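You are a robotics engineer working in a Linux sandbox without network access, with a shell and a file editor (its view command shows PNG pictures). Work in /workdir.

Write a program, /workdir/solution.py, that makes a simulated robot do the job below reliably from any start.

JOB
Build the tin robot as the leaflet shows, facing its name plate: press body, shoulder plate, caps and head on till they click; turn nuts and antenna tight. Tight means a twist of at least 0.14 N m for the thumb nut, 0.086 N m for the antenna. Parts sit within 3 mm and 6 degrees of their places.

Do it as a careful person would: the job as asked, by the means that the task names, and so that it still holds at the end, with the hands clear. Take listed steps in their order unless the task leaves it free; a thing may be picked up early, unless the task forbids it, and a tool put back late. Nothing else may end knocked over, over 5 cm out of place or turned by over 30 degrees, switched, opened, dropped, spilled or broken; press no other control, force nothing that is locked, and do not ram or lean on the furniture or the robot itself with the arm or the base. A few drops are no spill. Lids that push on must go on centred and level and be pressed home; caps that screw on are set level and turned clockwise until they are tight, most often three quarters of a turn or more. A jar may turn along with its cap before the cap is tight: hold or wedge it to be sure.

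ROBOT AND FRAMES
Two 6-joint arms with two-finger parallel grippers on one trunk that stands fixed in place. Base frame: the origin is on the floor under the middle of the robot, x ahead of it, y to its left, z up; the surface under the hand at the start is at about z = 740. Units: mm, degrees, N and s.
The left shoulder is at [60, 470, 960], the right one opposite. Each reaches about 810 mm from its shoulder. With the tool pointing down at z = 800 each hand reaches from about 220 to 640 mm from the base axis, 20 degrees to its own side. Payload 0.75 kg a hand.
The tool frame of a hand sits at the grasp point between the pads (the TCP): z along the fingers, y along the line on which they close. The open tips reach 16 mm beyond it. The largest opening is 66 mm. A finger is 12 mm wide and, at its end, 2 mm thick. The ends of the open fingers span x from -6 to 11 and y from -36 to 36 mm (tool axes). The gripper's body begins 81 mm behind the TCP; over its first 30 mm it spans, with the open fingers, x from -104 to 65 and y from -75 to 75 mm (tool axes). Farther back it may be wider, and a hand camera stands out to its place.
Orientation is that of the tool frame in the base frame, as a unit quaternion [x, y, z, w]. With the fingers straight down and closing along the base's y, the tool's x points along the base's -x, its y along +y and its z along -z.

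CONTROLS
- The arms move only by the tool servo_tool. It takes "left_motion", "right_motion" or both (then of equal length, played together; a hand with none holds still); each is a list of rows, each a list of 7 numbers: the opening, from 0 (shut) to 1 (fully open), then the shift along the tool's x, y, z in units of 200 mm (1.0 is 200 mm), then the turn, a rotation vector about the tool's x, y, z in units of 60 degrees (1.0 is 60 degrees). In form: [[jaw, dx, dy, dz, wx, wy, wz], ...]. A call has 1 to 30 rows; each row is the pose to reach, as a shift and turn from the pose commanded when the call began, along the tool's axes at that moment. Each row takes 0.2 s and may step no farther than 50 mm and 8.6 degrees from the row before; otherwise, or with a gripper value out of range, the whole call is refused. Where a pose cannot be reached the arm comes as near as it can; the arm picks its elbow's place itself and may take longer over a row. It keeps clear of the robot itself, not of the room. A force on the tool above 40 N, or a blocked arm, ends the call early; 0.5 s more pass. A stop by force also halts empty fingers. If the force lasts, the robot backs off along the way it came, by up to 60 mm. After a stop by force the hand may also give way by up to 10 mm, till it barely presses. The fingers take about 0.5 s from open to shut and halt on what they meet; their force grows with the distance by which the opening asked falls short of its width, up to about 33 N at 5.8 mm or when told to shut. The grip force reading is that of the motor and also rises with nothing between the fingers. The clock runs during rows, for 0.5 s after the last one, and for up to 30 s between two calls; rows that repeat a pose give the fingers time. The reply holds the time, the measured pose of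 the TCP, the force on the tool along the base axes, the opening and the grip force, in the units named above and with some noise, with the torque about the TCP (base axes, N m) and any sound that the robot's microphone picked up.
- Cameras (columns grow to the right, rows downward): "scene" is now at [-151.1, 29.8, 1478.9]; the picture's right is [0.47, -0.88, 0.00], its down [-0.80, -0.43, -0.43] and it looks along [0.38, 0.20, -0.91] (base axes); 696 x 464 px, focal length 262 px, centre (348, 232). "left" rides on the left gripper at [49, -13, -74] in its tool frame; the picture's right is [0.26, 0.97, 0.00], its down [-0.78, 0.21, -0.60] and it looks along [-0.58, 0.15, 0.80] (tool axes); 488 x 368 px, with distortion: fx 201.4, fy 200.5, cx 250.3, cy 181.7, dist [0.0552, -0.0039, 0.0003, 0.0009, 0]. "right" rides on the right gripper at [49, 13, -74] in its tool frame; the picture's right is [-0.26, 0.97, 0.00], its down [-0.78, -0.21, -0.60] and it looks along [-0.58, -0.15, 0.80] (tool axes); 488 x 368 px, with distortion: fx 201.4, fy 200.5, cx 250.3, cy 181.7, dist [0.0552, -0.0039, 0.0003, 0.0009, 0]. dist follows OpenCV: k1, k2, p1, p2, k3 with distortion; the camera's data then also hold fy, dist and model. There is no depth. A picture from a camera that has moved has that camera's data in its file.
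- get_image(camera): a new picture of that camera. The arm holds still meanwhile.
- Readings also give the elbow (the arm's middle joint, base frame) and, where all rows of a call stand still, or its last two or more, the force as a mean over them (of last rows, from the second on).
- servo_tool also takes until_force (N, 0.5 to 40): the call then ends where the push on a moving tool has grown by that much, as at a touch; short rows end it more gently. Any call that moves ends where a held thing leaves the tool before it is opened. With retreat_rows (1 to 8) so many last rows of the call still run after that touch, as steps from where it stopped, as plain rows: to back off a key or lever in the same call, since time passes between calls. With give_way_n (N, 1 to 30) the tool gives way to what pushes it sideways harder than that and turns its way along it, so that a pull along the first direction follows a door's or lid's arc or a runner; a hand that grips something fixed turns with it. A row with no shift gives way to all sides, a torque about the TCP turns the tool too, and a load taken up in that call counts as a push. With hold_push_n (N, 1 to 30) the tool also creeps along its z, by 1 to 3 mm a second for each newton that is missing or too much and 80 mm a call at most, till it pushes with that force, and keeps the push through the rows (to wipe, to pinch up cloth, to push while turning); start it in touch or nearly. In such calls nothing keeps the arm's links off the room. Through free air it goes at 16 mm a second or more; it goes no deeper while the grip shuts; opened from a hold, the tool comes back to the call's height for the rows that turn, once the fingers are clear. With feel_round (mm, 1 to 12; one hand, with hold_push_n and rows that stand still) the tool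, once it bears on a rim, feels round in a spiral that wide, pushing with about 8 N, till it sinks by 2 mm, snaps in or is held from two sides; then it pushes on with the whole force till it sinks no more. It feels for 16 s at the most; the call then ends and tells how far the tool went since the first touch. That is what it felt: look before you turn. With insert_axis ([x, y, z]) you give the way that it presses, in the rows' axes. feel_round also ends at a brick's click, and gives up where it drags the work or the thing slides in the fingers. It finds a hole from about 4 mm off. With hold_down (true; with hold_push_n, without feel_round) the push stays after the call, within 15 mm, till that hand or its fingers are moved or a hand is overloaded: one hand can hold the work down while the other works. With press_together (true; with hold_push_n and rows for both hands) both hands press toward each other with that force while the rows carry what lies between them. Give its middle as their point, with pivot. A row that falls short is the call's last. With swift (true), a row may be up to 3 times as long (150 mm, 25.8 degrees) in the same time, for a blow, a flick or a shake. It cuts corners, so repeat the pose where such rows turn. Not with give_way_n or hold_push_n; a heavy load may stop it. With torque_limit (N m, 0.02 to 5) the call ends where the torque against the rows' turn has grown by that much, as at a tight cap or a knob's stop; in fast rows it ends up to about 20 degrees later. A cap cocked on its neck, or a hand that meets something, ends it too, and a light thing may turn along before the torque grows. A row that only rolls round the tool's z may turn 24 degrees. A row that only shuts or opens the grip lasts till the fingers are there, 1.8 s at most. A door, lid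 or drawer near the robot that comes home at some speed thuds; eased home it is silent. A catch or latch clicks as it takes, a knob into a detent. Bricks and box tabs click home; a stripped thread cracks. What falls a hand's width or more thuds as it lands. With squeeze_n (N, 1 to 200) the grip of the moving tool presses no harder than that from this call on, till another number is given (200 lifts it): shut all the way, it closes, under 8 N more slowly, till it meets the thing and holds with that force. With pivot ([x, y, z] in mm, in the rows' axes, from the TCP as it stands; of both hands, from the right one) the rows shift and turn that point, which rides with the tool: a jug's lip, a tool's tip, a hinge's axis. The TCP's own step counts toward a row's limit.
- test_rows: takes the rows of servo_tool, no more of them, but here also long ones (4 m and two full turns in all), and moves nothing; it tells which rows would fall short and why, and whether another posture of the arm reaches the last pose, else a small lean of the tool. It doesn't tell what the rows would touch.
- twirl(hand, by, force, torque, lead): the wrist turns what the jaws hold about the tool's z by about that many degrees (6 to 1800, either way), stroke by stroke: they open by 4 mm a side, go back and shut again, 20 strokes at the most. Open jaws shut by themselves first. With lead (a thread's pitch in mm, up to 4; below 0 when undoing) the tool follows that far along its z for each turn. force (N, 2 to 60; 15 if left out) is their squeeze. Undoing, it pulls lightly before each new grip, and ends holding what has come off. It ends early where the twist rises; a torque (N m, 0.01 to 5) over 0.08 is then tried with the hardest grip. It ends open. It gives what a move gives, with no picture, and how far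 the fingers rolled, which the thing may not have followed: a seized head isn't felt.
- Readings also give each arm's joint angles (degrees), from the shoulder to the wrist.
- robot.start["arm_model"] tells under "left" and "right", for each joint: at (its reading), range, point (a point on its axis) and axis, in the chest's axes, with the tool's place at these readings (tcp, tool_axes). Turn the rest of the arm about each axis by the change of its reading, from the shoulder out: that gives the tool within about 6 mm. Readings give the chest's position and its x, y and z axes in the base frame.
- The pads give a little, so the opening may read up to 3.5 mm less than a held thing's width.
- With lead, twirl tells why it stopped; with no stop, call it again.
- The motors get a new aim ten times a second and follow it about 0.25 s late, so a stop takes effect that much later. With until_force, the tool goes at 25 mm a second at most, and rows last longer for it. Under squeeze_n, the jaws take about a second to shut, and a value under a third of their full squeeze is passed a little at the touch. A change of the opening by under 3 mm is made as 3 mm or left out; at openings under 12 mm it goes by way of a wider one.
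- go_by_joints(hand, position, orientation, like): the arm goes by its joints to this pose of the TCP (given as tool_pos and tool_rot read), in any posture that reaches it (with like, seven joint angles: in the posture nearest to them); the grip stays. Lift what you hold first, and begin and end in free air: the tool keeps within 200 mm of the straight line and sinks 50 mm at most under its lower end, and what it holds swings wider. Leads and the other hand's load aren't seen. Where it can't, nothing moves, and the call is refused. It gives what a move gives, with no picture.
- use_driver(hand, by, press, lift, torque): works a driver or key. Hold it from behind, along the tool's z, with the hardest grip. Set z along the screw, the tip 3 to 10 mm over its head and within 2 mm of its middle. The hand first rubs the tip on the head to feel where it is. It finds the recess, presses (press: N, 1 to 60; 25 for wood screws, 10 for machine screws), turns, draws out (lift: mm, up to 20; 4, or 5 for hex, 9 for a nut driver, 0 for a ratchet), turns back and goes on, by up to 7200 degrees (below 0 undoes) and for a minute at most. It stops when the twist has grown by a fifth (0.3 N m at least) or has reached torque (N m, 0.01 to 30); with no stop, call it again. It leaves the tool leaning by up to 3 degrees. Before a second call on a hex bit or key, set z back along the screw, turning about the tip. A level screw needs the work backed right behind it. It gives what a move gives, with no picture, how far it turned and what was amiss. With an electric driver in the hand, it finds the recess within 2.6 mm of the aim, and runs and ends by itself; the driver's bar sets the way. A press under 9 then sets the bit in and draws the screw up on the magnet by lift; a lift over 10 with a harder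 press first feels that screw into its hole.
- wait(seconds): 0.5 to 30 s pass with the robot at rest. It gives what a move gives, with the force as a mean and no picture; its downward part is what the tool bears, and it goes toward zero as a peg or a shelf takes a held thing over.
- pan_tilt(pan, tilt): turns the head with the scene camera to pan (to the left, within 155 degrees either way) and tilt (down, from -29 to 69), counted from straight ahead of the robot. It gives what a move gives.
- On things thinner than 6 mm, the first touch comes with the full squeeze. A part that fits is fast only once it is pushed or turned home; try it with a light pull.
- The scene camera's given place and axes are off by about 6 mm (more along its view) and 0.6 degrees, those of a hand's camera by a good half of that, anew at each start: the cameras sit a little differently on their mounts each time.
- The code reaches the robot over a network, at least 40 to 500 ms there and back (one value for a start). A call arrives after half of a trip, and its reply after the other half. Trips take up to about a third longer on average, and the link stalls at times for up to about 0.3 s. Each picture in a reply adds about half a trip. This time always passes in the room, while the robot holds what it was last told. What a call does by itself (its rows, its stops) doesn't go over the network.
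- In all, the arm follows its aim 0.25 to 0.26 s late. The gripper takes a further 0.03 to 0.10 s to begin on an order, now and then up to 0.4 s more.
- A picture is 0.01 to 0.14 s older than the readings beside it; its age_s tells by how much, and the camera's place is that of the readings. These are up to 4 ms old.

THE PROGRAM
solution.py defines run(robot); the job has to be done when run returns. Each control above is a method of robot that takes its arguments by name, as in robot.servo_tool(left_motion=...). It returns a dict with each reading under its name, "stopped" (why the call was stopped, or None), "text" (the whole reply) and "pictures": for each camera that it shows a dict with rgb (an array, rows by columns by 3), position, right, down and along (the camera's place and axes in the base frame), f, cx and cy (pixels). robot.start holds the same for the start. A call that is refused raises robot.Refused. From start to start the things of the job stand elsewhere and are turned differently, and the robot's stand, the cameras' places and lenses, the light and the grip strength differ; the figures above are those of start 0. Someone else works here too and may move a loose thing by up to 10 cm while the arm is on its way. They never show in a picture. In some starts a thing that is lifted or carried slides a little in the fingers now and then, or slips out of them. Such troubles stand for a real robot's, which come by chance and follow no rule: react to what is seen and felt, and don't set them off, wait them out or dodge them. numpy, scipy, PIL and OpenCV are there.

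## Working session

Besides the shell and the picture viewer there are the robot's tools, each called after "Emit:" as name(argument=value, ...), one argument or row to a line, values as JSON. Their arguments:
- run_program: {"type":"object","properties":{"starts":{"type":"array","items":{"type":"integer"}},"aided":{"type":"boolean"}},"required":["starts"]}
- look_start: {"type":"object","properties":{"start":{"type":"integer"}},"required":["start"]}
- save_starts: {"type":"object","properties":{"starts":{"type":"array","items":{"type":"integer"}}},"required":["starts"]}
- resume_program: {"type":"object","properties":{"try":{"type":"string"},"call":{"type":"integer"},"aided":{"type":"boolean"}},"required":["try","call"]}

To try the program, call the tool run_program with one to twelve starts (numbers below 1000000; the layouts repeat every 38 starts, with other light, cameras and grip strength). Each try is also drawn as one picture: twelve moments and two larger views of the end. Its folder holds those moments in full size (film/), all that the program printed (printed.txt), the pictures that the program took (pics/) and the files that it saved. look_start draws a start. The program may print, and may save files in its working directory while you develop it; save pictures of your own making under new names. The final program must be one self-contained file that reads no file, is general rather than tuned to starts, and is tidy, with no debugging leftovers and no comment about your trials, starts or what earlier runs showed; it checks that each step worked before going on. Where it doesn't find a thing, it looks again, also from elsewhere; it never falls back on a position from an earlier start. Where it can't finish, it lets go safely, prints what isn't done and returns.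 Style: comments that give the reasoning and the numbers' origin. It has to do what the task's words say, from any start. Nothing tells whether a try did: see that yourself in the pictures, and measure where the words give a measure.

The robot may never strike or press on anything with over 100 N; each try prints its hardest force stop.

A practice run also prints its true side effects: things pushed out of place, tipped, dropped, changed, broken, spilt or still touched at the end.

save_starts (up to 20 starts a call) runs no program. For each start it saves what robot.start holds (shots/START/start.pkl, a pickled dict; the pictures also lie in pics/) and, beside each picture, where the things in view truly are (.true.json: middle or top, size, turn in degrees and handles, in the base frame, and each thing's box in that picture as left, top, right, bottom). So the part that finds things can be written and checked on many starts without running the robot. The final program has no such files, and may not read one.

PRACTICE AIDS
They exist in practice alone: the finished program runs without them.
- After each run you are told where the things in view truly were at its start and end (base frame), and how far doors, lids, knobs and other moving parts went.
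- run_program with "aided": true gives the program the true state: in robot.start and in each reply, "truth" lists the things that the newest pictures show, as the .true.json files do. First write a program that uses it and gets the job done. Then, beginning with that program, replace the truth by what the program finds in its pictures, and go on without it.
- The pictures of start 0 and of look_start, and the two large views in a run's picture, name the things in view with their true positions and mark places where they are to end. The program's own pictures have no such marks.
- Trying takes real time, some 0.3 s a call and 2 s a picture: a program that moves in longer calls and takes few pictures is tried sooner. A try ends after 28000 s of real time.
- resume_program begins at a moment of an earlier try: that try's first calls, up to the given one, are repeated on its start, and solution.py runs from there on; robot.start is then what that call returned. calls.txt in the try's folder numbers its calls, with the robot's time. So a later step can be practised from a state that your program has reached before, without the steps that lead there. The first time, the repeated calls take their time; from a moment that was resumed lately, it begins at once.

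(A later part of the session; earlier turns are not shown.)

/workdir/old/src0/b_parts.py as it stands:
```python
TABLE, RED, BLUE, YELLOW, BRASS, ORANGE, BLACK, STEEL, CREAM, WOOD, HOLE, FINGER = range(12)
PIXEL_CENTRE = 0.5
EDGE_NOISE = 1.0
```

```bash
cd /workdir; ls; wc -l src/*.py; cat solution.py; cat o.sh; cat ed.py
```

```text
__pycache__
dev.py
dimfit.py
dims.pkl
ed.py
hv.py
lib0.py
models.py
mont.py
o.sh
old
pics
rebuild.py
res_0.pkl
res_2.pkl
runs
shots
show.py
solution.py
src
src_bak1
start0
t.py
t2.py
t3.py
t4.py
topview.py
v
xp.py
   221 src/a_geom.py
   126 src/b_parts.py
   361 src/c_vision.py
   109 src/d_kin.py
   220 src/e_arm.py
   272 src/f_scene.py
   390 src/g_find.py
   333 src/h_handle.py
   452 src/i_build.py
   119 src/j_job.py
  2603 total
import sys; sys.path.insert(0,'/workdir')
from xp import *
def run(robot):
    sc=Job(Rec(robot)); sc.run(); note_stage(sc,'end'); report(sc)
#!/bin/bash
# print the log of the last (or given) run, compactly
d=${1:-$(ls -d /workdir/runs/*/ | tail -1)}
sed 's/ [a-z]* 0.00\/0//g; s/  */ /g' $d/out.txt | awk '{k=$1" "$2; if ($2=="fit" && k==p) {n++} else {if(n) print "   (+" n " fits)"; n=0; print}; p=k}' | cut -c1-${2:-170}
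def sub(f,a,b,n=1):
    p=f if '/' in f else '/workdir/src/'+f
    s=open(p).read(); assert a in s,(f,a); open(p,'w').write(s.replace(a,b,n))
def cut(f,a,b,new):
    "replace from the start of a up to the start of b (or the end of file)"
    p=f if '/' in f else '/workdir/src/'+f
    s=open(p).read(); i=s.index(a); j=s.index(b,i+1) if b else len(s); open(p,'w').write(s[:i]+new+s[j:])
```

```bash
cd /workdir; cat src/a_geom.py src/b_parts.py
```

```text
import math
from functools import cache, cached_property
from itertools import islice, product

import cv2
import numpy as np
from scipy import ndimage
from scipy.spatial import ConvexHull
from scipy.spatial.distance import cdist
from scipy.spatial.transform import Rotation

# ---------------------------------------------------------------------------
# Poses: 4 x 4 matrices in mm; angles in degrees unless a name says otherwise.
# ---------------------------------------------------------------------------

X, Y, Z = np.eye(3)
RAD = math.pi / 180


def unit(v):
    return np.asarray(v, float) / (np.linalg.norm(v) + 1e-12)


def wrap(angle):
    return (angle + 180) % 360 - 180


def shift(x=0.0, y=0.0, z=0.0):
    T = np.eye(4)
    T[:3, 3] = x, y, z
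    return T


def turn(axis, angle):
    T = np.eye(4)
    T[:3, :3] = cv2.Rodrigues(unit(axis) * (angle * RAD))[0]
    return T


def pose(position, axes):
    T = np.eye(4)
    T[:3, :3] = axes[:3, :3]
    T[:3, 3] = position
    return T


def inv(T):
    return pose(-T[:3, :3].T @ T[:3, 3], T[:3, :3].T)


def apply(T, points):
    return np.asarray(points, float) @ T[:3, :3].T + T[:3, 3]


def from_step(d):
    """The pose for six numbers: a shift in mm and a rotation vector in degrees."""
    return pose(d[:3], cv2.Rodrigues(np.asarray(d[3:], float) * RAD)[0])


def to_step(T):
    return np.r_[T[:3, 3], Rotation.from_matrix(T[:3, :3]).as_rotvec(degrees=True)]


def adjoint(T):
    """Carries a small step from the frame T into the frame that T is given in."""
    R = T[:3, :3]
    A = np.zeros((6, 6))
    A[:3, :3] = A[3:, 3:] = R
    A[:3, 3:] = np.cross(T[:3, 3], R.T).T * RAD
    return A


def blend(A, B, t):
    return A @ from_step(t * to_step(inv(A) @ B))


def heading(v):
    return math.degrees(math.atan2(v[1], v[0]))


def angle_between(a, b):
    return math.degrees(math.acos(np.clip(unit(a) @ unit(b), -1, 1)))


# ---------------------------------------------------------------------------
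# Shapes: a part is a union of convex solids, with flat marks on their faces.
# ---------------------------------------------------------------------------

def circle(r, n=24):
    a = (np.arange(n) + 0.5) * 2 * math.pi / n
    # The polygon is a little larger than the circle, so that their mean widths agree.
    return np.c_[np.cos(a), np.sin(a)] * r * (math.pi / n) / math.sin(math.pi / n)


def rect(w, d, r=0.0):
    signs = [(1, 1), (-1, 1), (-1, -1), (1, -1)]
    if r <= 0:
        return np.array(signs) * [w / 2, d / 2]
    return np.array([[sx * (w / 2 - r) + r * math.cos(a), sy * (d / 2 - r) + r * math.sin(a)]
                     for k, (sx, sy) in enumerate(signs) for a in (k * 90 + np.array([0, 30, 60, 90])) * RAD])


class Solid:
    """A convex solid, lofted through level outlines [(z, points), ...] from the bottom up.

    `outline` and `crease` tell how much its outline and its inner edges count in a fit."""

    def __init__(self, levels, colour, at=np.eye(4), crease=0.5, outline=1.0, hides=True):
        self.colour, self.hides = colour, hides
        V = apply(at, np.concatenate([np.c_[p, np.full(len(p), z)] for z, p in levels]))
        m, n = len(levels), len(levels[0][1])
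        faces = [[i * n + k, i * n + (k + 1) % n, (i + 1) * n + (k + 1) % n, (i + 1) * n + k]
                 for i in range(m - 1) for k in range(n)]
        faces += [list(range(n))[::-1], list(range((m - 1) * n, m * n))]
        normals = np.array([unit(np.cross(V[f], V[f[1:] + f[:1]]).sum(0)) for f in faces])
        normals *= np.sign(np.linalg.det(at))
        self.vertices, self.faces = V, faces
        self.planes = np.c_[normals, -(V @ normals.T).max(0)]
        sides = {}
        for j, f in enumerate(faces):
            for a, b in zip(f, f[1:] + f[:1]):
                sides.setdefault((min(a, b), max(a, b)), []).append(j)
        self.ends = V[np.array(list(sides))]
        self.sides = self.planes[np.array(list(sides.values()))]
        sharp = (self.sides[:, 0, :3] * self.sides[:, 1, :3]).sum(1) < math.cos(50 * RAD)
        self.weights = np.c_[np.full(len(sharp), outline), crease * sharp]


class Mark:
    """A hole or a printed figure on a face: a convex outline in the x-y plane of `at`, seen from +z.

    With weight 0 it only counts where areas of colour are compared."""

    def __init__(self, points, colour, at, weight=1.0):
        self.colour, self.film = colour, Solid([(-0.3, points), (0.3, points)], colour, at)
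        self.vertices = apply(at, np.c_[points, np.zeros(len(points))])
        self.ends = np.stack([self.vertices, np.roll(self.vertices, -1, 0)], 1)
        # Its plane is put 15 mm out, so that it only counts when it is not seen at a grazing angle.
        self.sides = np.tile(np.r_[at[:3, 2], -at[:3, 2] @ at[:3, 3] - 15], (len(points), 2, 1))
        self.weights = np.tile([0, weight], (len(points), 1))


def box(w, d, z0, z1, colour, x=0.0, y=0.0, corner=0.0, **kw):
    outline = rect(w, d, corner) + [x, y]
    return Solid([(z0, outline), (z1, outline)], colour, **kw)


def lathe(profile, colour, x=0.0, y=0.0, n=24, **kw):
    return Solid([(z, circle(r, n) + [x, y]) for z, r in profile], colour, **kw)


def rod(diameter, z0, z1, colour, x=0.0, y=0.0, **kw):
    return lathe([(z0, diameter / 2), (z1, diameter / 2)], colour, x, y, **kw)


def ball(diameter, z, colour, **kw):
    a = np.array([-75, -45, -15, 15, 45, 75]) * RAD
    return lathe(list(zip(z + 0.51 * diameter * np.sin(a), 0.51 * diameter * np.cos(a))), colour, n=12, **kw)


class Shape:
    def __init__(self, *items):
        self.solids = [s for s in items if isinstance(s, Solid) and s.hides]
        self.films = [s.film for s in items if isinstance(s, Mark)]
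        self.vertices = np.concatenate([s.vertices for s in items])
        self.low, self.high = self.vertices.min(0), self.vertices.max(0)
        self.centre = (self.low + self.high) / 2
        self.radius = np.linalg.norm(self.vertices - self.centre, axis=1).max()
        self.planes = np.concatenate([s.planes for s in self.solids])
        self.first_planes = np.cumsum([0] + [len(s.planes) for s in self.solids[:-1]])
        self.solid_colours = np.array([s.colour for s in self.solids])
        self.ends, self.sides, self.weights = (np.concatenate([getattr(s, k) for s in items])
                                               for k in ('ends', 'sides', 'weights'))
        each = [len(s.ends) for s in items]
        self.middles = np.repeat([s.vertices.mean(0) for s in items], each, axis=0)
        self.colours = np.repeat([s.colour for s in items], each)
        self.printed = np.repeat([isinstance(s, Mark) for s in items], each)

    @cached_property
    def painted(self):
        """The shape with its marks as thin solids, so that rays see them."""
        return Shape(*self.solids, *self.films)

    @cached_property
    def balls(self):
        """Balls of 5 mm radius that fill the shape roughly, for when it is carried."""
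        spans = [np.linspace(a + 4, b - 4, int((b - a) / 11) + 1) if b - a > 11 else [(a + b) / 2]
                 for a, b in zip(self.low, self.high)]
        grid = np.stack(np.meshgrid(*spans), -1).reshape(-1, 3)
        grid = grid[self.gaps(grid, np.zeros(len(grid))) < 4]
        return np.c_[grid, np.full(len(grid), 5.0)]

    def gaps(self, points, radii):
        """How far each ball is from the shape at the least; 30 stands for more."""
        gaps = np.full(len(points), 30.0)
        outside = np.linalg.norm(np.maximum(np.maximum(self.low - points, points - self.high), 0), axis=1)
        near = np.flatnonzero(outside - radii < 30)
        if len(near):
            heights = points[near] @ self.planes[:, :3].T + self.planes[:, 3]
            nearest = np.maximum.reduceat(heights, self.first_planes, axis=1).min(1)
            gaps[near] = np.minimum(np.where(outside[near] > 0, np.maximum(nearest, outside[near]), nearest) - radii[near], 30)
        return gaps

    def edge_weights(self, eye):
        facing = self.sides @ np.r_[eye, 1] > 0
        return self.weights[:, 0] * (facing[:, 0] != facing[:, 1]) + self.weights[:, 1] * facing.all(1)

    def cast(self, eye, rays, margin=0.0):
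        """For unit rays from the eye: the distance to the first solid (inf if none) and its colour."""
        depth, colour = np.full(len(rays), np.inf), np.zeros(len(rays), int)
        to_centre = self.centre - eye
        near = np.flatnonzero(to_centre @ to_centre - (rays @ to_centre) ** 2 < (self.radius + abs(margin)) ** 2)
        if len(near):
            rate = rays[near] @ self.planes[:, :3].T
            rate[np.abs(rate) < 1e-9] = 1e-9
            t = (margin - self.planes @ np.r_[eye, 1]) / rate
            enter = np.maximum.reduceat(np.where(rate < 0, t, 0), self.first_planes, axis=1)
            leave = np.minimum.reduceat(np.where(rate > 0, t, np.inf), self.first_planes, axis=1)
            enter[enter >= leave] = np.inf
            depth[near], colour[near] = enter.min(1), self.solid_colours[enter.argmin(1)]
        return depth, colour


# ---------------------------------------------------------------------------
# The parts, as measured in close pictures. Each frame has its origin in the
# middle of the part's bottom, z up, the robot's front toward -y and its key
# side toward +x. Outlines are up to 0.8 mm under size, as the edges are bevelled.
# ---------------------------------------------------------------------------

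TABLE, RED, BLUE, YELLOW, BRASS, ORANGE, BLACK, STEEL, CREAM, WOOD, HOLE, FINGER = range(12)
TABLE_Z = 740.0
PIXEL_CENTRE = 0.5
EDGE_NOISE = 1.0
SWELL, SLIDE = 0.4, 0.15
FOUND = 0.4
FRONT, REAR, RIGHT, LEFT, UNDER = turn(X, 90), turn(X, -90), turn(Y, 90), turn(Y, -90), turn(X, 180)
BOTH = (-1, 1)


def hole(diameter, x, y, z, weight=1.0):
    return Mark(circle(diameter / 2, 16), HOLE, shift(x, y, z), weight)


def wall(w, d, z0, z1, x, y):
    return box(w, d, z0, z1, BLUE, x, y, crease=0, outline=0)


def claw():
    a = np.array([-50, -20, 20, 60, 90, 120, 160, 200, 230]) * RAD
    outline = np.c_[np.cos(a), np.sin(a)] * 13.8 + [0, -65.4]
    return Solid([(5, outline), (11, outline)], RED, crease=0, outline=0.3)


def dome(radius, z0, z1):
    a = np.array([0, 20, 40, 60, 80]) * RAD
    return [(0, radius)] + list(zip(z0 + (z1 - z0) * np.sin(a), radius * np.cos(a)))


def finger(side):
    """A finger with its pad at y = 0, in the tool's axes: a wedge, the bulge of its hinge, and its root."""
    mirror = np.diag([1.0, side, 1, 1])

    def section(x0, x1, y0, y1):
        return np.array([[x1, y1], [x0, y1], [x0, y0], [x1, y0]])

    root = section(-23, 24, 7.3, 25.8)
    return Shape(Solid([(-55, section(-26, 23, 6.8, 31)), (16.2, section(-1.3, 8.6, 0, 1.8))], FINGER, mirror, crease=0),
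                 rod(19, 12, 25.8, FINGER, at=mirror @ shift(18, 0, -49.5) @ REAR, n=20, crease=0),
                 Solid([(-85, root), (-55, root)], FINGER, mirror, crease=0, outline=0))


FINGERS = {side: finger(side) for side in BOTH}
PALM = Shape(box(74, 150, -115, -81, FINGER), box(70, 50, -140, -81, FINGER, x=-69), box(70, 70, -220, -115, FINGER),
             box(30, 50, -100, -68, FINGER, x=50))
# The robot's own deck in the base frame, as far as test_rows reports it.
DECK = Shape(box(600, 1200, 0, 837, BLACK, x=-121))
# The leaflet leans back by 30 degrees from its foot line, which lies along y; its prop is behind it.
LEAFLET = Shape(Solid([(0, rect(230, 440) + [110, 0]), (270, rect(8, 440) + [154, 0])], CREAM))
SHAPES = {
    'stand': Shape(box(129.1, 99.2, 2.5, 14.7, BLACK, corner=2, crease=0.3),
                   *[rod(5.6, 15, 100, STEEL, s * 22, 6, n=12) for s in BOTH],
                   *[rod(4.5, 15, 24, STEEL, s * 22, -18, n=12, outline=0.5) for s in BOTH]),
    'foot': Shape(box(31.4, 56.4, 0.6, 16, RED, corner=4.7), hole(7, 0, 11.6, 16),
                  *[Mark(rect(22, 3), STEEL, shift(0, y, 16.3)) for y in (-9, -15, -21)]),
    'leg': Shape(rod(24, 0.5, 46, STEEL, crease=1), hole(6.7, 0, 0, 46)),
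    'hip': Shape(box(80, 56, 0, 4.3, YELLOW, corner=1), box(69, 45.1, 4.3, 11, YELLOW),
                 *[hole(6.7, s * 22, 0, 11) for s in BOTH]),
    'nut': Shape(rod(19.4, 0.4, 14, BRASS), hole(6.5, 0, 0, 14)),
    'body': Shape(box(80, 56, 0, 72, BLUE, corner=3, hides=False), wall(74, 50, 26, 45.4, 0, 0), wall(74, 8.5, 45, 65, 0, -20.4),
                  *[wall(78, 3.8, 0, 72, 0, s * 26) for s in BOTH], *[wall(3.8, 54, 0, 72, s * 38, 0) for s in BOTH],
                  Mark(rect(12.6, 12.6), BRASS, shift(40, 3.8, 47.5) @ RIGHT), Mark(rect(12, 12), BLACK, shift(40.2, 3.8, 47.5) @ RIGHT, 0),
                  Mark(rect(40, 13), STEEL, shift(0, -28, 13.5) @ FRONT, 0), Mark(rect(44, 27), HOLE, shift(0, -28, 46.5) @ FRONT, 0),
                  Mark(rect(72.2, 48.4), BLUE, shift(0, 0, 72), 0.5), Mark(rect(72.2, 48.4), BLUE, UNDER, 0.5)),
    'motor': Shape(box(35.2, 25.3, 0.2, 34, BRASS), Mark(np.array([[2, -6], [14.2, 0], [2, 6]]), RED, shift(0, 0, 34)),
                   Mark(rect(5.7, 5.7), HOLE, shift(17.7, 0, 18.5) @ RIGHT)),
    'key': Shape(box(25.4, 36, -1.9, 1.9, STEEL, corner=9.4, at=FRONT), box(42, 3.6, -1.8, 1.8, STEEL, x=-33.7)),
    'panel': Shape(box(55.8, 3.8, 0, 35.2, CREAM),
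                   *[Mark(rect(6.4, 6.4), colour, shift(x, -2, 8.8) @ FRONT)
                     for x, colour in ((-13.3, RED), (-4.4, YELLOW), (13.3, BLUE))]),
    'rack': Shape(box(149.8, 44, 0, 14, WOOD, corner=1), box(7.5, 13.6, 14, 26.6, WOOD, 12.2, crease=0.2, outline=0.3)),
    'shoulder': Shape(box(124, 56, 6.2, 11.8, RED, corner=5), box(72, 48, 0, 6.2, RED, outline=0.3, crease=0),
                      *[box(8, 8, 11.8, 27.6, STEEL, s * 52) for s in BOTH],
                      *[rod(5.2, 27.6, 35.4, STEEL, s * 52, n=12) for s in BOTH],
                      rod(18.5, 11.8, 21.1, STEEL), box(11.8, 11.8, 21.1, 32.8, STEEL)),
    'arm': Shape(box(20.8, 22.7, 0, 15.8, BLUE, corner=2.8), Mark(rect(8.9, 8.9), HOLE, shift(0, 0, 15.8)),
                 rod(14.3, 11.4, 54, STEEL, at=shift(0, 0, 8) @ FRONT, n=12, outline=0.4, crease=0), claw()),
    'cap': Shape(lathe(dome(10.5, 8.4, 15.8), YELLOW, crease=0)),
    'ring': Shape(rod(29.8, 0.6, 10, BLACK), Mark(circle(10), BLACK, shift(0, 0, 10)), hole(19, 0, 0, 10.2, 0)),
    'head': Shape(box(47.8, 41.6, 0, 37, BLUE, corner=4.5), rod(5.3, 37, 54.8, STEEL, n=12),
                  *[rod(13.1, 23.9, 26.9, RED, at=shift(0, 0, 20.3) @ side, n=16) for side in (LEFT, RIGHT)],
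                  *[Mark(circle(5.5, 12), YELLOW, shift(s * 11, -20.8, 24) @ FRONT, 0) for s in BOTH],
                  Mark(rect(28, 7), HOLE, shift(0, -20.8, 8.5) @ FRONT, 0), Mark(rect(12.6, 12.6), HOLE, UNDER, 0.5)),
    'crown': Shape(lathe([(0, 15.7), (8.4, 15.7), (10, 13.8)], ORANGE), hole(6.1, 0, 0, 10)),
    'antenna': Shape(rod(17.4, 0.3, 13.6, STEEL), rod(2.8, 13.6, 38, STEEL, n=8, crease=0), ball(9.4, 41, RED),
                     Mark(circle(3.3, 16), HOLE, UNDER)),
}

TWINS = ('foot', 'leg', 'nut', 'arm', 'cap')
RACKED = {'key': (55, 0, 23), 'panel': (-39.5, 0, 4)}       # Where these two stand in the rack's slot.
# After how many degrees about its z a part looks the same again; ROUND parts are tried in steps of 15.
ROUND = 15
REPEAT = {'stand': 360, 'leg': ROUND, 'nut': ROUND, 'cap': ROUND, 'ring': ROUND, 'crown': ROUND, 'antenna': ROUND,
          'hip': 180, 'shoulder': 180}
ENDS_ALIKE = ('leg', 'nut', 'ring')
# The directions of each part that can be upward as it lies on the table, first the one in which such a kit is
# laid out. The antenna's ball sinks by 8 degrees.
RESTS = {'stand': [Z], 'rack': [Z], 'foot': [Z, -Z, X, -X], 'leg': [Z, Y], 'hip': [Z, -Z], 'nut': [Z, Y],
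         'body': [Y, Z, -Y, -Z, X, -X], 'motor': [Z, Y, -Y, X, -X, -Z], 'key': [Y], 'panel': [-Y, Y],
         'shoulder': [Z], 'arm': [Z, -Z], 'cap': [Z], 'ring': [Z, Y], 'head': [Y, -Y, Z], 'crown': [Z, -Z],
         'antenna': [turn(X, -8)[:3, 1], Z]}


def resting(shape, up):
    """The pose of a shape on the table, with its direction `up` upward and its middle over the origin."""
    R = turn(np.cross(up, Z) if abs(up[2]) < 0.9999 else X, angle_between(up, Z))
    # The outlines of standing parts begin just above their bottoms, where the edges are bevelled.
    bottom = 0 if up[2] > 0.999 and shape.low[2] >= 0 else apply(R, shape.vertices)[:, 2].min()
    return shift(*-apply(R, shape.centre)[:2], TABLE_Z - bottom) @ R


def settled(shape, P):
    """Where a part comes to rest when it is let go at P: one that leans a little rocks upright."""
    up = P[2, :3]
    if not 0.9 < up[2] < 0.9999:
        return P
    R = turn(np.cross(P[:3, 2], Z), angle_between(up, Z)) @ P
    return pose([*P[:2, 3], TABLE_Z], R)
```

```bash
cd /workdir; cat src/c_vision.py src/d_kin.py
```

```text
# ---------------------------------------------------------------------------
# Pictures and colours.
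# ---------------------------------------------------------------------------

def ramp(x, zero, one):
    return np.clip((x - zero) / (one - zero), 0, 1)


class Picture:
    """One camera picture. Colours are judged against the green table, which takes out the camera's cast."""

    def __init__(self, data, table_tint=None):
        self.rgb = np.asarray(data['rgb'], np.float32)
        self.height, self.width = self.rgb.shape[:2]
        self.f = np.array([data['f'], data.get('fy', data['f'])])
        self.c = np.array([data['cx'], data['cy']]) - PIXEL_CENTRE
        self.dist = np.array(data.get('dist', np.zeros(5)), float)
        axes = np.c_[data['right'], data['down'], data['along']]
        self.read = pose(data['position'], Rotation.from_matrix(axes).as_matrix())
        logs = np.log(cv2.GaussianBlur(self.rgb, (0, 0), 0.6) + 12)
        tint = np.dstack([logs[..., 0] - logs[..., 1], logs[..., 2] - logs[..., 1], logs.mean(2)])
        some = tint[::4, ::4].reshape(-1, 3)
        green = some[(some[:, 0] + some[:, 1] < -0.2) & (np.abs(some[:, 0] - some[:, 1]) < 0.3) & (some[:, 2] > 4)]
        self.table_tint = np.median(green, axis=0) if len(green) > 300 or table_tint is None else table_tint
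        self.tint = tint - self.table_tint
        self.maps = {}

    def project(self, P):
        xy = P[..., :2] / np.maximum(P[..., 2:], 1)
        r2 = np.minimum((xy * xy).sum(-1, keepdims=True), 4)
        k1, k2, p1, p2, k3 = self.dist
        skew = 2 * xy * (xy @ [p2, p1])[..., None] + r2 * [p2, p1]
        return (xy * (1 + r2 * (k1 + r2 * (k2 + r2 * k3))) + skew) * self.f + self.c

    def rays(self, uv):
        uv = np.asarray(uv, float).reshape(-1, 2)
        P = np.c_[(uv - self.c) / self.f, np.ones(len(uv))] * 100
        for _ in range(5):
            P[:, :2] -= (self.project(P) - uv) / self.f * 85
        return P / np.linalg.norm(P, axis=1, keepdims=True)

    def inside(self, uv, border=3):
        return ((uv >= border) & (uv < [self.width - 1 - border, self.height - 1 - border])).all(-1)

    def likeness(self, colour):
        """How much each pixel looks like the colour, from 0 to 1."""
        if colour not in self.maps:
            self.maps[colour] = colour_likeness(colour, *np.moveaxis(self.tint, 2, 0)).astype(np.float32)
        return self.maps[colour]

    def look_up(self, colours, uv):
        """The likeness at rows of points, each row with its own colour."""
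        out = np.zeros(uv.shape[:-1], np.float32)
        for colour in np.unique(colours):
            rows = colours == colour
            out[rows] = sample(self.likeness(colour), uv[rows])
        return out


def sample(image, uv):
    flat = uv.reshape(len(uv), -1, 2).astype(np.float32)
    out = cv2.remap(image, flat, None, cv2.INTER_LINEAR, borderMode=cv2.BORDER_REPLICATE)
    return out.reshape(uv.shape[:-1] + image.shape[2:])


# The usual tints of the colours from TABLE to HOLE, in the measures of colour_likeness; the last is that of no part.
TINTS = np.array([(0, 0, 0), (1.1, 0.15, -0.35), (-0.24, 0.58, -0.3), (0.35, -0.7, -0.2), (0.35, -0.7, -0.2), (0.74, -0.4, -0.1),
                  (0.18, 0.15, -0.75), (0.18, 0.14, 0), (0.27, 0, 0.25), (0.35, -0.08, 0), (0.2, 0.1, -1.2), (0, 0, 0)])


def colour_likeness(colour, red, blue, light):
    """red and blue are the logarithms of R/G and B/G, light that of the brightness; the table has 0, 0, 0."""
    if colour == RED:
        return ramp(red, 0.3, 0.7) * ramp(blue, -0.3, -0.05)
    if colour == BLUE:
        return ramp(blue - red, 0.15, 0.5) * ramp(blue, 0.1, 0.3)
    if colour in (YELLOW, BRASS):
        return ramp(red - blue, 0.2, 0.6) * ramp(blue, 0.05, -0.2)
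    if colour == ORANGE:
        return ramp(red, 0.35, 0.6) * ramp(blue, 0.0, -0.25)
    if colour in (BLACK, FINGER):
        return ramp(light, -0.25, -0.7) * ramp(red + blue, 0.05, 0.2) * ramp(np.abs(red - blue), 0.4, 0.2)
    if colour == HOLE:
        return ramp(light, -0.1, -0.9)
    if colour == STEEL:
        return ramp(red + blue, 0.08, 0.25) * ramp(np.abs(red - blue), 0.3, 0.15) * ramp(light, -1.0, -0.6)
    if colour == CREAM:
        return ramp(red, 0.08, 0.18) * ramp(red, 0.42, 0.32) * ramp(red - blue, 0.08, 0.16) * ramp(light, -0.6, -0.3)
    if colour == WOOD:
        return ramp(red, 0.2, 0.33) * ramp(red, 0.75, 0.6) * ramp(blue, 0.12, 0.02) * ramp(blue, -0.5, -0.35)
    return ramp(np.hypot(red, blue), 0.2, 0.08) * ramp(light, -1.3, -0.9)


# ---------------------------------------------------------------------------
# Fitting shapes to pictures. Every pose that is not known exactly is a Guess
# in a Belief; a Sighting ties a shape to a picture through a chain of
# poses. The fit moves the guesses till the shapes' edges lie on the picture's.
# ---------------------------------------------------------------------------

class Guess:
    """An uncertain pose. Its errors are small steps in its own frame."""

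    def __init__(self, T):
        self.value = T.copy()

    def link(self):
        return self.value, np.eye(6)

    def move(self, step):
        self.value = self.value @ from_step(step)

    def away_from(self, value):
        return to_step(inv(value) @ self.value)


class Back:
    """A link of a chain, gone through backward."""

    def __init__(self, link):
        self.link = link


def follow(chain):
    """The product of a chain of poses, and how it steps (in the chain's first frame) with each guess in it."""
    T, slopes = np.eye(4), []
    for link in chain:
        backward = isinstance(link, Back)
        link = link.link if backward else link
        if isinstance(link, np.ndarray):
            T = T @ (inv(link) if backward else link)
            continue
        own, slope = link.link()
        if backward:
            slopes.append((link, -adjoint(T) @ slope))
            T = T @ inv(own)
        else:
            T = T @ own
            slopes.append((link, adjoint(T) @ slope))
    return T, slopes


class Sighting:
    """A shape in a picture. The chain leads from the camera to the shape. With weight 0 it only hides others."""

    def __init__(self, picture, shape, chain, weight=1.0):
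        self.picture, self.shape, self.chain, self.weight = picture, shape, chain, weight
        self.points = np.zeros((0, 3))
        self.support = self.seen = 0.0

    def place(self):
        self.T = follow(self.chain)[0]
        self.eye = inv(self.T)[:3, 3]
        centre = apply(self.T, self.shape.centre)
        self.way, self.cone = unit(centre), math.asin(min(self.shape.radius / np.linalg.norm(centre), 1))

    def may_cover(self, other):
        return self.cone > 1.5 or self.way @ other.way > math.cos(min(self.cone + other.cone + 0.03, math.pi))

    def cast(self, rays, margin=0.0):
        return self.shape.cast(self.eye, rays @ self.T[:3, :3], margin)

    def lay_points(self, others, spacing):
        """Spreads points along the edges that the camera can see, with the colours to expect on both sides."""
        picture, shape = self.picture, self.shape
        weights = shape.edge_weights(self.eye)
        edges = np.flatnonzero(weights)
        ends = apply(self.T, shape.ends[edges])
        ahead = ends[..., 2].min(1) > 10
        edges, ends = edges[ahead], picture.project(ends[ahead])
        lengths = np.linalg.norm(ends[:, 1] - ends[:, 0], axis=1) + 1e-9
        marks = np.arange(spacing / 2, lengths.sum(), spacing)
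        k = np.searchsorted(np.cumsum(lengths), marks)
        along = 1 - (np.cumsum(lengths)[k] - marks) / lengths[k]
        edges = edges[k]
        ways = shape.ends[edges, 1] - shape.ends[edges, 0]
        points = shape.ends[edges, 0] + along[:, None] * ways
        P = apply(self.T, points)
        uv = picture.project(P)
        tangents = picture.project(apply(self.T, points + 0.01 * ways)) - uv
        normals = tangents[:, ::-1] * [1, -1] / (np.linalg.norm(tangents, axis=1, keepdims=True) + 1e-12)
        inward = picture.project(apply(self.T, shape.middles[edges])) - uv
        normals *= np.where((normals * inward).sum(1) > 0, -1, 1)[:, None]
        distance = np.linalg.norm(P, axis=1)
        rays = np.concatenate([picture.rays(uv + d * normals) for d in (-1.5, 1.5)])
        depth, colour = np.full(len(rays), np.inf), np.full(len(rays), TABLE)
        keep = picture.inside(uv)
        for other in others:
            d, c = other.cast(rays)
            colour[d < depth] = c[d < depth]
            depth = np.minimum(depth, d)
            # A finger's outline is less sure than a part's, so points keep 1 mm clear of it.
            margin = 1.0 if other.shape.solid_colours[0] == FINGER and other is not self else -0.15
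            keep &= other.cast(P / distance[:, None], margin)[0] > distance - 0.3
        depth, colour = depth.reshape(2, -1), colour.reshape(2, -1)
        # Next to the outline of something nearer, the picture's edge would be that thing's.
        keep &= (depth > distance - 8).all(0) | (colour == shape.colours[edges]).all(0) & (depth > distance - 25).all(0)
        keep &= colour[1] != FINGER
        self.inner = np.where(shape.printed[edges] | np.isinf(depth[0]), shape.colours[edges], colour[0])[keep]
        self.outer = colour[1][keep]
        self.edges, self.along = edges[keep], along[keep]
        self.points, self.uv, self.normals = points[keep], uv[keep], normals[keep]
        self.weights = weights[self.edges] * self.weight * spacing / 3

    def find_edges(self, reach):
        """Looks across each point for the three likeliest edges: strong ones that part the right colours."""
        if not len(self.points):
            return
        steps = np.arange(-reach - 2, reach + 2.1, 0.5)
        across = self.uv[:, None] + steps[:, None] * self.normals[:, None]
        beside = (self.normals[:, ::-1] * [1, -1])[:, None]
        rgb = sum(sample(self.picture.rgb, across + d * beside) for d in (-1, 0, 1)) / 3
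        slope = np.linalg.norm(rgb[:, 5:-3] - rgb[:, 3:-5] + rgb[:, 6:-2] - rgb[:, 2:-6], axis=2) / 3
        inner, outer = (self.picture.look_up(c, across) for c in (self.inner, self.outer))
        parts = np.maximum(inner[:, :-8] - inner[:, 8:], 0) + np.maximum(outer[:, 8:] - outer[:, :-8], 0)
        # Where no table shows beyond an outline, the background is unknown and only the inner colour can tell.
        unknown = (self.outer == TABLE) & (outer[:, len(steps) // 2:].max(1) < 0.5)
        parts += 0.55 * inner[:, :-8] * unknown[:, None]
        fits = np.where((self.inner == self.outer)[:, None], 0.1 + 0.3 * (inner[:, :-8] + inner[:, 8:]),
                        0.1 + 0.9 * np.minimum(parts, 1))
        score = slope ** 2 / (slope ** 2 + 10 ** 2) * fits
        before, at, after = slope[:, :-2], slope[:, 1:-1], slope[:, 2:]
        score = score[:, 1:-1] * (at >= before) * (at > after) * (0.5 + 0.5 * at / (at.max(1, keepdims=True) + 1e-6))
        offsets = steps[5:-5] + 0.25 * (before - after) / np.minimum(before - 2 * at + after, -1e-6)
        best = np.argsort(-score, axis=1)[:, :3]
        self.scores = np.take_along_axis(score, best, 1)
        self.offsets = np.where(self.scores > 0, np.take_along_axis(offsets, best, 1), 0)

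    def pull(self, width):
        """The normal equations for a step in the camera's frame; edges beyond `width` pixels fade out."""
        T, slopes = follow(self.chain)
        P = apply(T, self.points)
        gaps = self.offsets - ((self.picture.project(P) - self.uv) * self.normals).sum(1)[:, None]
        odds = self.scores * np.exp(-0.5 * (gaps / width) ** 2)
        shares = odds / (odds.sum(1, keepdims=True) + 0.15)
        n = self.normals * self.picture.f / P[:, 2:]
        g = np.c_[n, -(n * P[:, :2]).sum(1) / P[:, 2]]
        # The last three columns stand for errors that all points share: a swollen outline and a small shift.
        J = np.c_[g, np.cross(P, g) * RAD, np.full(len(P), SWELL), self.normals * SLIDE]
        w = self.weights / max(EDGE_NOISE, 0.5 * width) ** 2
        self.shares = shares.sum(1)
        self.gaps = (shares * gaps).sum(1) / (self.shares + 1e-9)
        self.seen = self.weights.sum() / self.weight
        self.support = (self.weights * self.shares).sum() / self.weights.sum()
        H, b = (J.T * (w * self.shares)) @ J, J.T @ (w * self.shares * self.gaps)
        shared = H[:6, 6:] @ np.linalg.inv(H[6:, 6:] + np.eye(3))
        return H[:6, :6] - shared @ H[6:, :6], b[:6] - shared @ b[6:], slopes


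def lay_out(sightings, spacing):
    for s in sightings:
        s.place()
    active = [s for s in sightings if s.weight]
    for s in active:
        s.lay_points([o for o in sightings if o.picture is s.picture and o.may_cover(s)], spacing)
    return [s for s in active if len(s.points)]


class Belief:
    """A set of guesses with their joint covariance: a Kalman filter whose measurements are pictures."""

    def __init__(self, *pairs):
        self.slots, self.cov = {}, np.zeros((0, 0))
        for guess, spread in pairs:
            self.add(guess, spread)

    def add(self, guess, spread):
        self.slots[guess] = len(self.cov) + np.arange(len(spread))
        self.cov = np.pad(self.cov, (0, len(spread)))
        self.loosen(guess, spread)
        return guess

    def drop(self, guess):
        gone = self.slots.pop(guess, None)
        if gone is not None:
            self.cov = np.delete(np.delete(self.cov, gone, 0), gone, 1)
            self.slots = {g: k - len(gone) * (k[0] > gone[0]) for g, k in self.slots.items()}

    def loosen(self, guess, spread, keep=1.0):
        """Scales what is known of the guess by `keep` and adds fresh doubt."""
        k = self.slots[guess]
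        self.cov[k] *= np.reshape(keep, (-1, 1))
        self.cov[:, k] *= keep
        self.cov[k, k] += np.square(spread) + 1e-8

    def rows(self, slopes):
        S = np.zeros((6, len(self.cov)))
        for guess, slope in slopes:
            if guess in self.slots:
                S[:, self.slots[guess]] += slope
        return S

    def doubt(self, chain):
        """The covariance of a chain's product, as a step in its last frame."""
        T, slopes = follow(chain)
        S = adjoint(inv(T)) @ self.rows(slopes)
        return S @ self.cov @ S.T

    def save(self):
        return {g: g.value for g in self.slots}, dict(self.slots), self.cov.copy()

    def restore(self, saved):
        for guess, value in saved[0].items():
            guess.value = value
        self.slots, self.cov = dict(saved[1]), saved[2].copy()

    def fit(self, sightings, reaches):
        """Moves the guesses to fit the pictures, searching `reaches` pixels wide in turn.

        Returns how far they moved, in standard deviations."""
        before, firmness = {g: g.value for g in self.slots}, np.linalg.inv(self.cov)
        for reach in reaches:
            active = lay_out(sightings, 4 if reach > 4 else 2.5)
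            for s in active:
                s.find_edges(reach)
            for width in np.geomspace(0.5 * reach, max(0.2 * reach, 0.9), 4):
                away = np.concatenate([g.away_from(value) for g, value in before.items()])
                H, b = firmness.copy(), -firmness @ away
                for s in active:
                    own_H, own_b, slopes = s.pull(width)
                    S = self.rows(slopes)
                    H += S.T @ own_H @ S
                    b += S.T @ own_b
                step = np.linalg.solve(H, b)
                for guess, k in self.slots.items():
                    guess.move(step[k])
        self.cov = np.linalg.inv(H)
        self.cov = (self.cov + self.cov.T) / 2
        return math.sqrt((away + step) @ firmness @ (away + step))

    def pin(self, chain, T, spread):
        """Takes it as measured that the chain's product is T, to within the spread."""
        now, slopes = follow(chain)
        S = adjoint(inv(now)) @ self.rows(slopes)
        gain = self.cov @ S.T @ np.linalg.inv(S @ self.cov @ S.T + np.diag(np.square(spread)))
        step = gain @ to_step(inv(now) @ T)
        for guess, k in self.slots.items():
            guess.move(step[k])
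        self.cov = self.cov - gain @ S @ self.cov


def best_shift(sightings, reach, step=2):
    """The shift in the picture that best puts the sightings' outlines between the right colours, and its merit."""
    active = lay_out(sightings, 4)
    if not active:
        return np.zeros(2), 0.0
    picture = active[0].picture
    uv, normals, inner, outer = (np.concatenate([getattr(s, k) for s in active])
                                 for k in ('uv', 'normals', 'inner', 'outer'))
    use = np.flatnonzero(inner != outer)
    if not len(use):
        return np.zeros(2), 0.0
    use = use[::1 + len(use) // 150]
    grid = np.arange(-reach, reach + 1, step)
    shifts = np.stack(np.meshgrid(grid, grid), -1).reshape(-1, 2)
    within, without = (uv[use, None] + d * normals[use, None] + shifts for d in (-2.5, 2.5))
    merit = (picture.look_up(inner[use], within) - picture.look_up(inner[use], without)
             + picture.look_up(outer[use], without) - picture.look_up(outer[use], within)).mean(0) / 2
    best = np.argmax(merit * (1 - 0.15 * (shifts ** 2).sum(1) / reach ** 2))
    return shifts[best], float(merit[best])


# ---------------------------------------------------------------------------
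# The arm's geometry, and how its true pose differs from its readings.
# ---------------------------------------------------------------------------

class Linkage:
    """Forward and inverse kinematics of one arm, with the lengths taken from robot.start['arm_model']."""

    def __init__(self, start, side):
        model = start['arm_model'][side]
        joints = [0, 1, 3, 4, 5, 6]     # The third entry is a joint that this arm doesn't have.
        points, at = np.array(model['point'])[joints], np.array(model['at'])[joints]
        self.limits = np.array(model['range'], float)[joints]
        self.sign = np.sign(model['axis'][0][2])
        self.shoulder = points[1] + [0, 0, round(start['chest position'][2], -1)]
        self.upper, self.fore, self.hand = np.linalg.norm(
            [points[2] - points[1], points[4] - points[2], model['tcp'] - points[4]], axis=1)
        upper = points[2] - points[1]
        self.kink = math.degrees(math.atan2(upper[:2] @ turn(Z, self.sign * at[0])[:2, 0], upper[2])) - at[1]

    def frames(self, q):
        """The tool's pose, and the axes of the six joints with a point on each."""
        waist = turn(Z, self.sign * q[0])
        elbow = self.shoulder + (waist @ turn(Y, q[1] + self.kink))[:3, 2] * self.upper
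        forearm = waist @ turn(Y, q[1] + q[2] - 90) @ turn(X, self.sign * q[3])
        wrist = elbow + forearm[:3, 0] * self.fore
        axes = forearm @ turn(Y, q[4] + 90) @ turn(Z, self.sign * q[5])
        return (pose(wrist + axes[:3, 2] * self.hand, axes),
                np.array([self.sign * Z, waist[:3, 1], waist[:3, 1], self.sign * forearm[:3, 0], forearm[:3, 1],
                          self.sign * axes[:3, 2]]),
                np.array([self.shoulder, self.shoulder, elbow, wrist, wrist, wrist]))

    def tool(self, q):
        return self.frames(q)[0]

    def slopes(self, q):
        """The tool's pose, and its step along its own axes for one degree of each joint."""
        T, axes, points = self.frames(q)
        R = T[:3, :3]
        return T, np.r_[R.T @ np.cross(axes, T[:3, 3] - points).T * RAD, R.T @ axes.T]

    def sag_and_drag(self, q):
        """How far each joint settles from its command under the arm's weight, and how far friction makes it trail.

        Both are in degrees, and grow with the levers of the elbow, the wrist and the tool about the joint."""
        T, axes, points = self.frames(q)
        masses = np.array([points[2], points[3], T[:3, 3]])
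        levers = np.cross(masses[None] - points[:, None], axes[:, None])[..., 2] / 300
        load, elbow_load = levers[1] @ [0.3, 0.5, 0.5], levers[2] @ [0, 0.5, 0.5]
        return (np.array([0, 0.69 * load + 0.05, 0.5 * elbow_load + 0.1, 1.1 * levers[3, 2], 0.5 * levers[4, 2] + 0.08, 0]),
                np.array([0.34, 0.3 + 0.33 * abs(load), 0.5, 0.17, 0.1, 0.26]))

    def solve(self, T):
        """The joint angles that reach the pose with the elbow up: one set for each way that the wrist can bend."""
        wrist = T[:3, 3] - T[:3, 2] * self.hand - self.shoulder
        span = np.linalg.norm(wrist)
        if not 60 < span < self.upper + self.fore - 1:
            return []
        lift = math.acos((self.upper ** 2 + span ** 2 - self.fore ** 2) / (2 * self.upper * span)) / RAD
        bend = math.acos((self.upper ** 2 + self.fore ** 2 - span ** 2) / (2 * self.upper * self.fore)) / RAD
        waist = heading(wrist)
        shoulder, elbow = angle_between(wrist, Z) - lift - self.kink, 180 - bend + self.kink
        M = (turn(Z, waist) @ turn(Y, shoulder + elbow - 90))[:3, :3].T @ T[:3, :3]
        pitch = angle_between(M[:, 2], X)
        first, last = heading([-M[2, 2], M[1, 2]]), heading([M[0, 0] * -1, M[0, 1]])
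        found = []
        for flip in (0, 180):
            found.append(wrap(np.array([self.sign * waist, shoulder, elbow, self.sign * (first + flip),
                                        -pitch if flip else pitch, self.sign * (last + flip)])))
        return sorted(found, key=lambda q: abs(q[3]))


class TrueTool:
    """The true pose of a tool, as a guess of 24 numbers: what the six joints' readings lack, how the arm's
    foot and the hand are off, and a small rest that holds only near the present posture."""

    SPREAD = [1, 1, 1, 3, 3, 3] + [8, 8, 8, 0.5, 0.5, 0.5] + [1, 1, 1, 0.4, 0.4, 0.4] + [0.6, 0.6, 0.6, 0.2, 0.2, 0.2]

    def __init__(self, linkage):
        self.linkage = linkage
        self.value = np.zeros(24)
        self.q = self.known = None

    def move(self, step):
        self.value = self.value + step

    def away_from(self, value):
        return self.value - value

    def at(self, q):
        """The true pose of the tool at these readings, and how it steps with the 24 numbers."""
        T, by_joint = self.linkage.slopes(q + self.value[:6])
        foot = shift(*self.linkage.shoulder)
        T = foot @ from_step(self.value[6:12]) @ inv(foot) @ T @ from_step(self.value[12:18] + self.value[18:])
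        return T, np.c_[by_joint, adjoint(inv(T) @ foot), np.eye(6), np.eye(6)]

    def link(self):
        if self.known is None or self.known[0] is not self.value or self.known[1] is not self.q:
            self.known = self.value, self.q, self.at(self.q)
        return self.known[2]

    def readings(self, T, margin=0.0):
        """The joint readings at which the true tool has this pose."""
        foot = shift(*self.linkage.shoulder)
        T = foot @ inv(from_step(self.value[6:12])) @ inv(foot) @ T @ inv(from_step(self.value[12:18] + self.value[18:]))
        found = [q - self.value[:6] for q in self.linkage.solve(T)]
        low, high = self.linkage.limits.T
        return [q for q in found if (q > low + margin).all() and (q < high - margin).all()]
```

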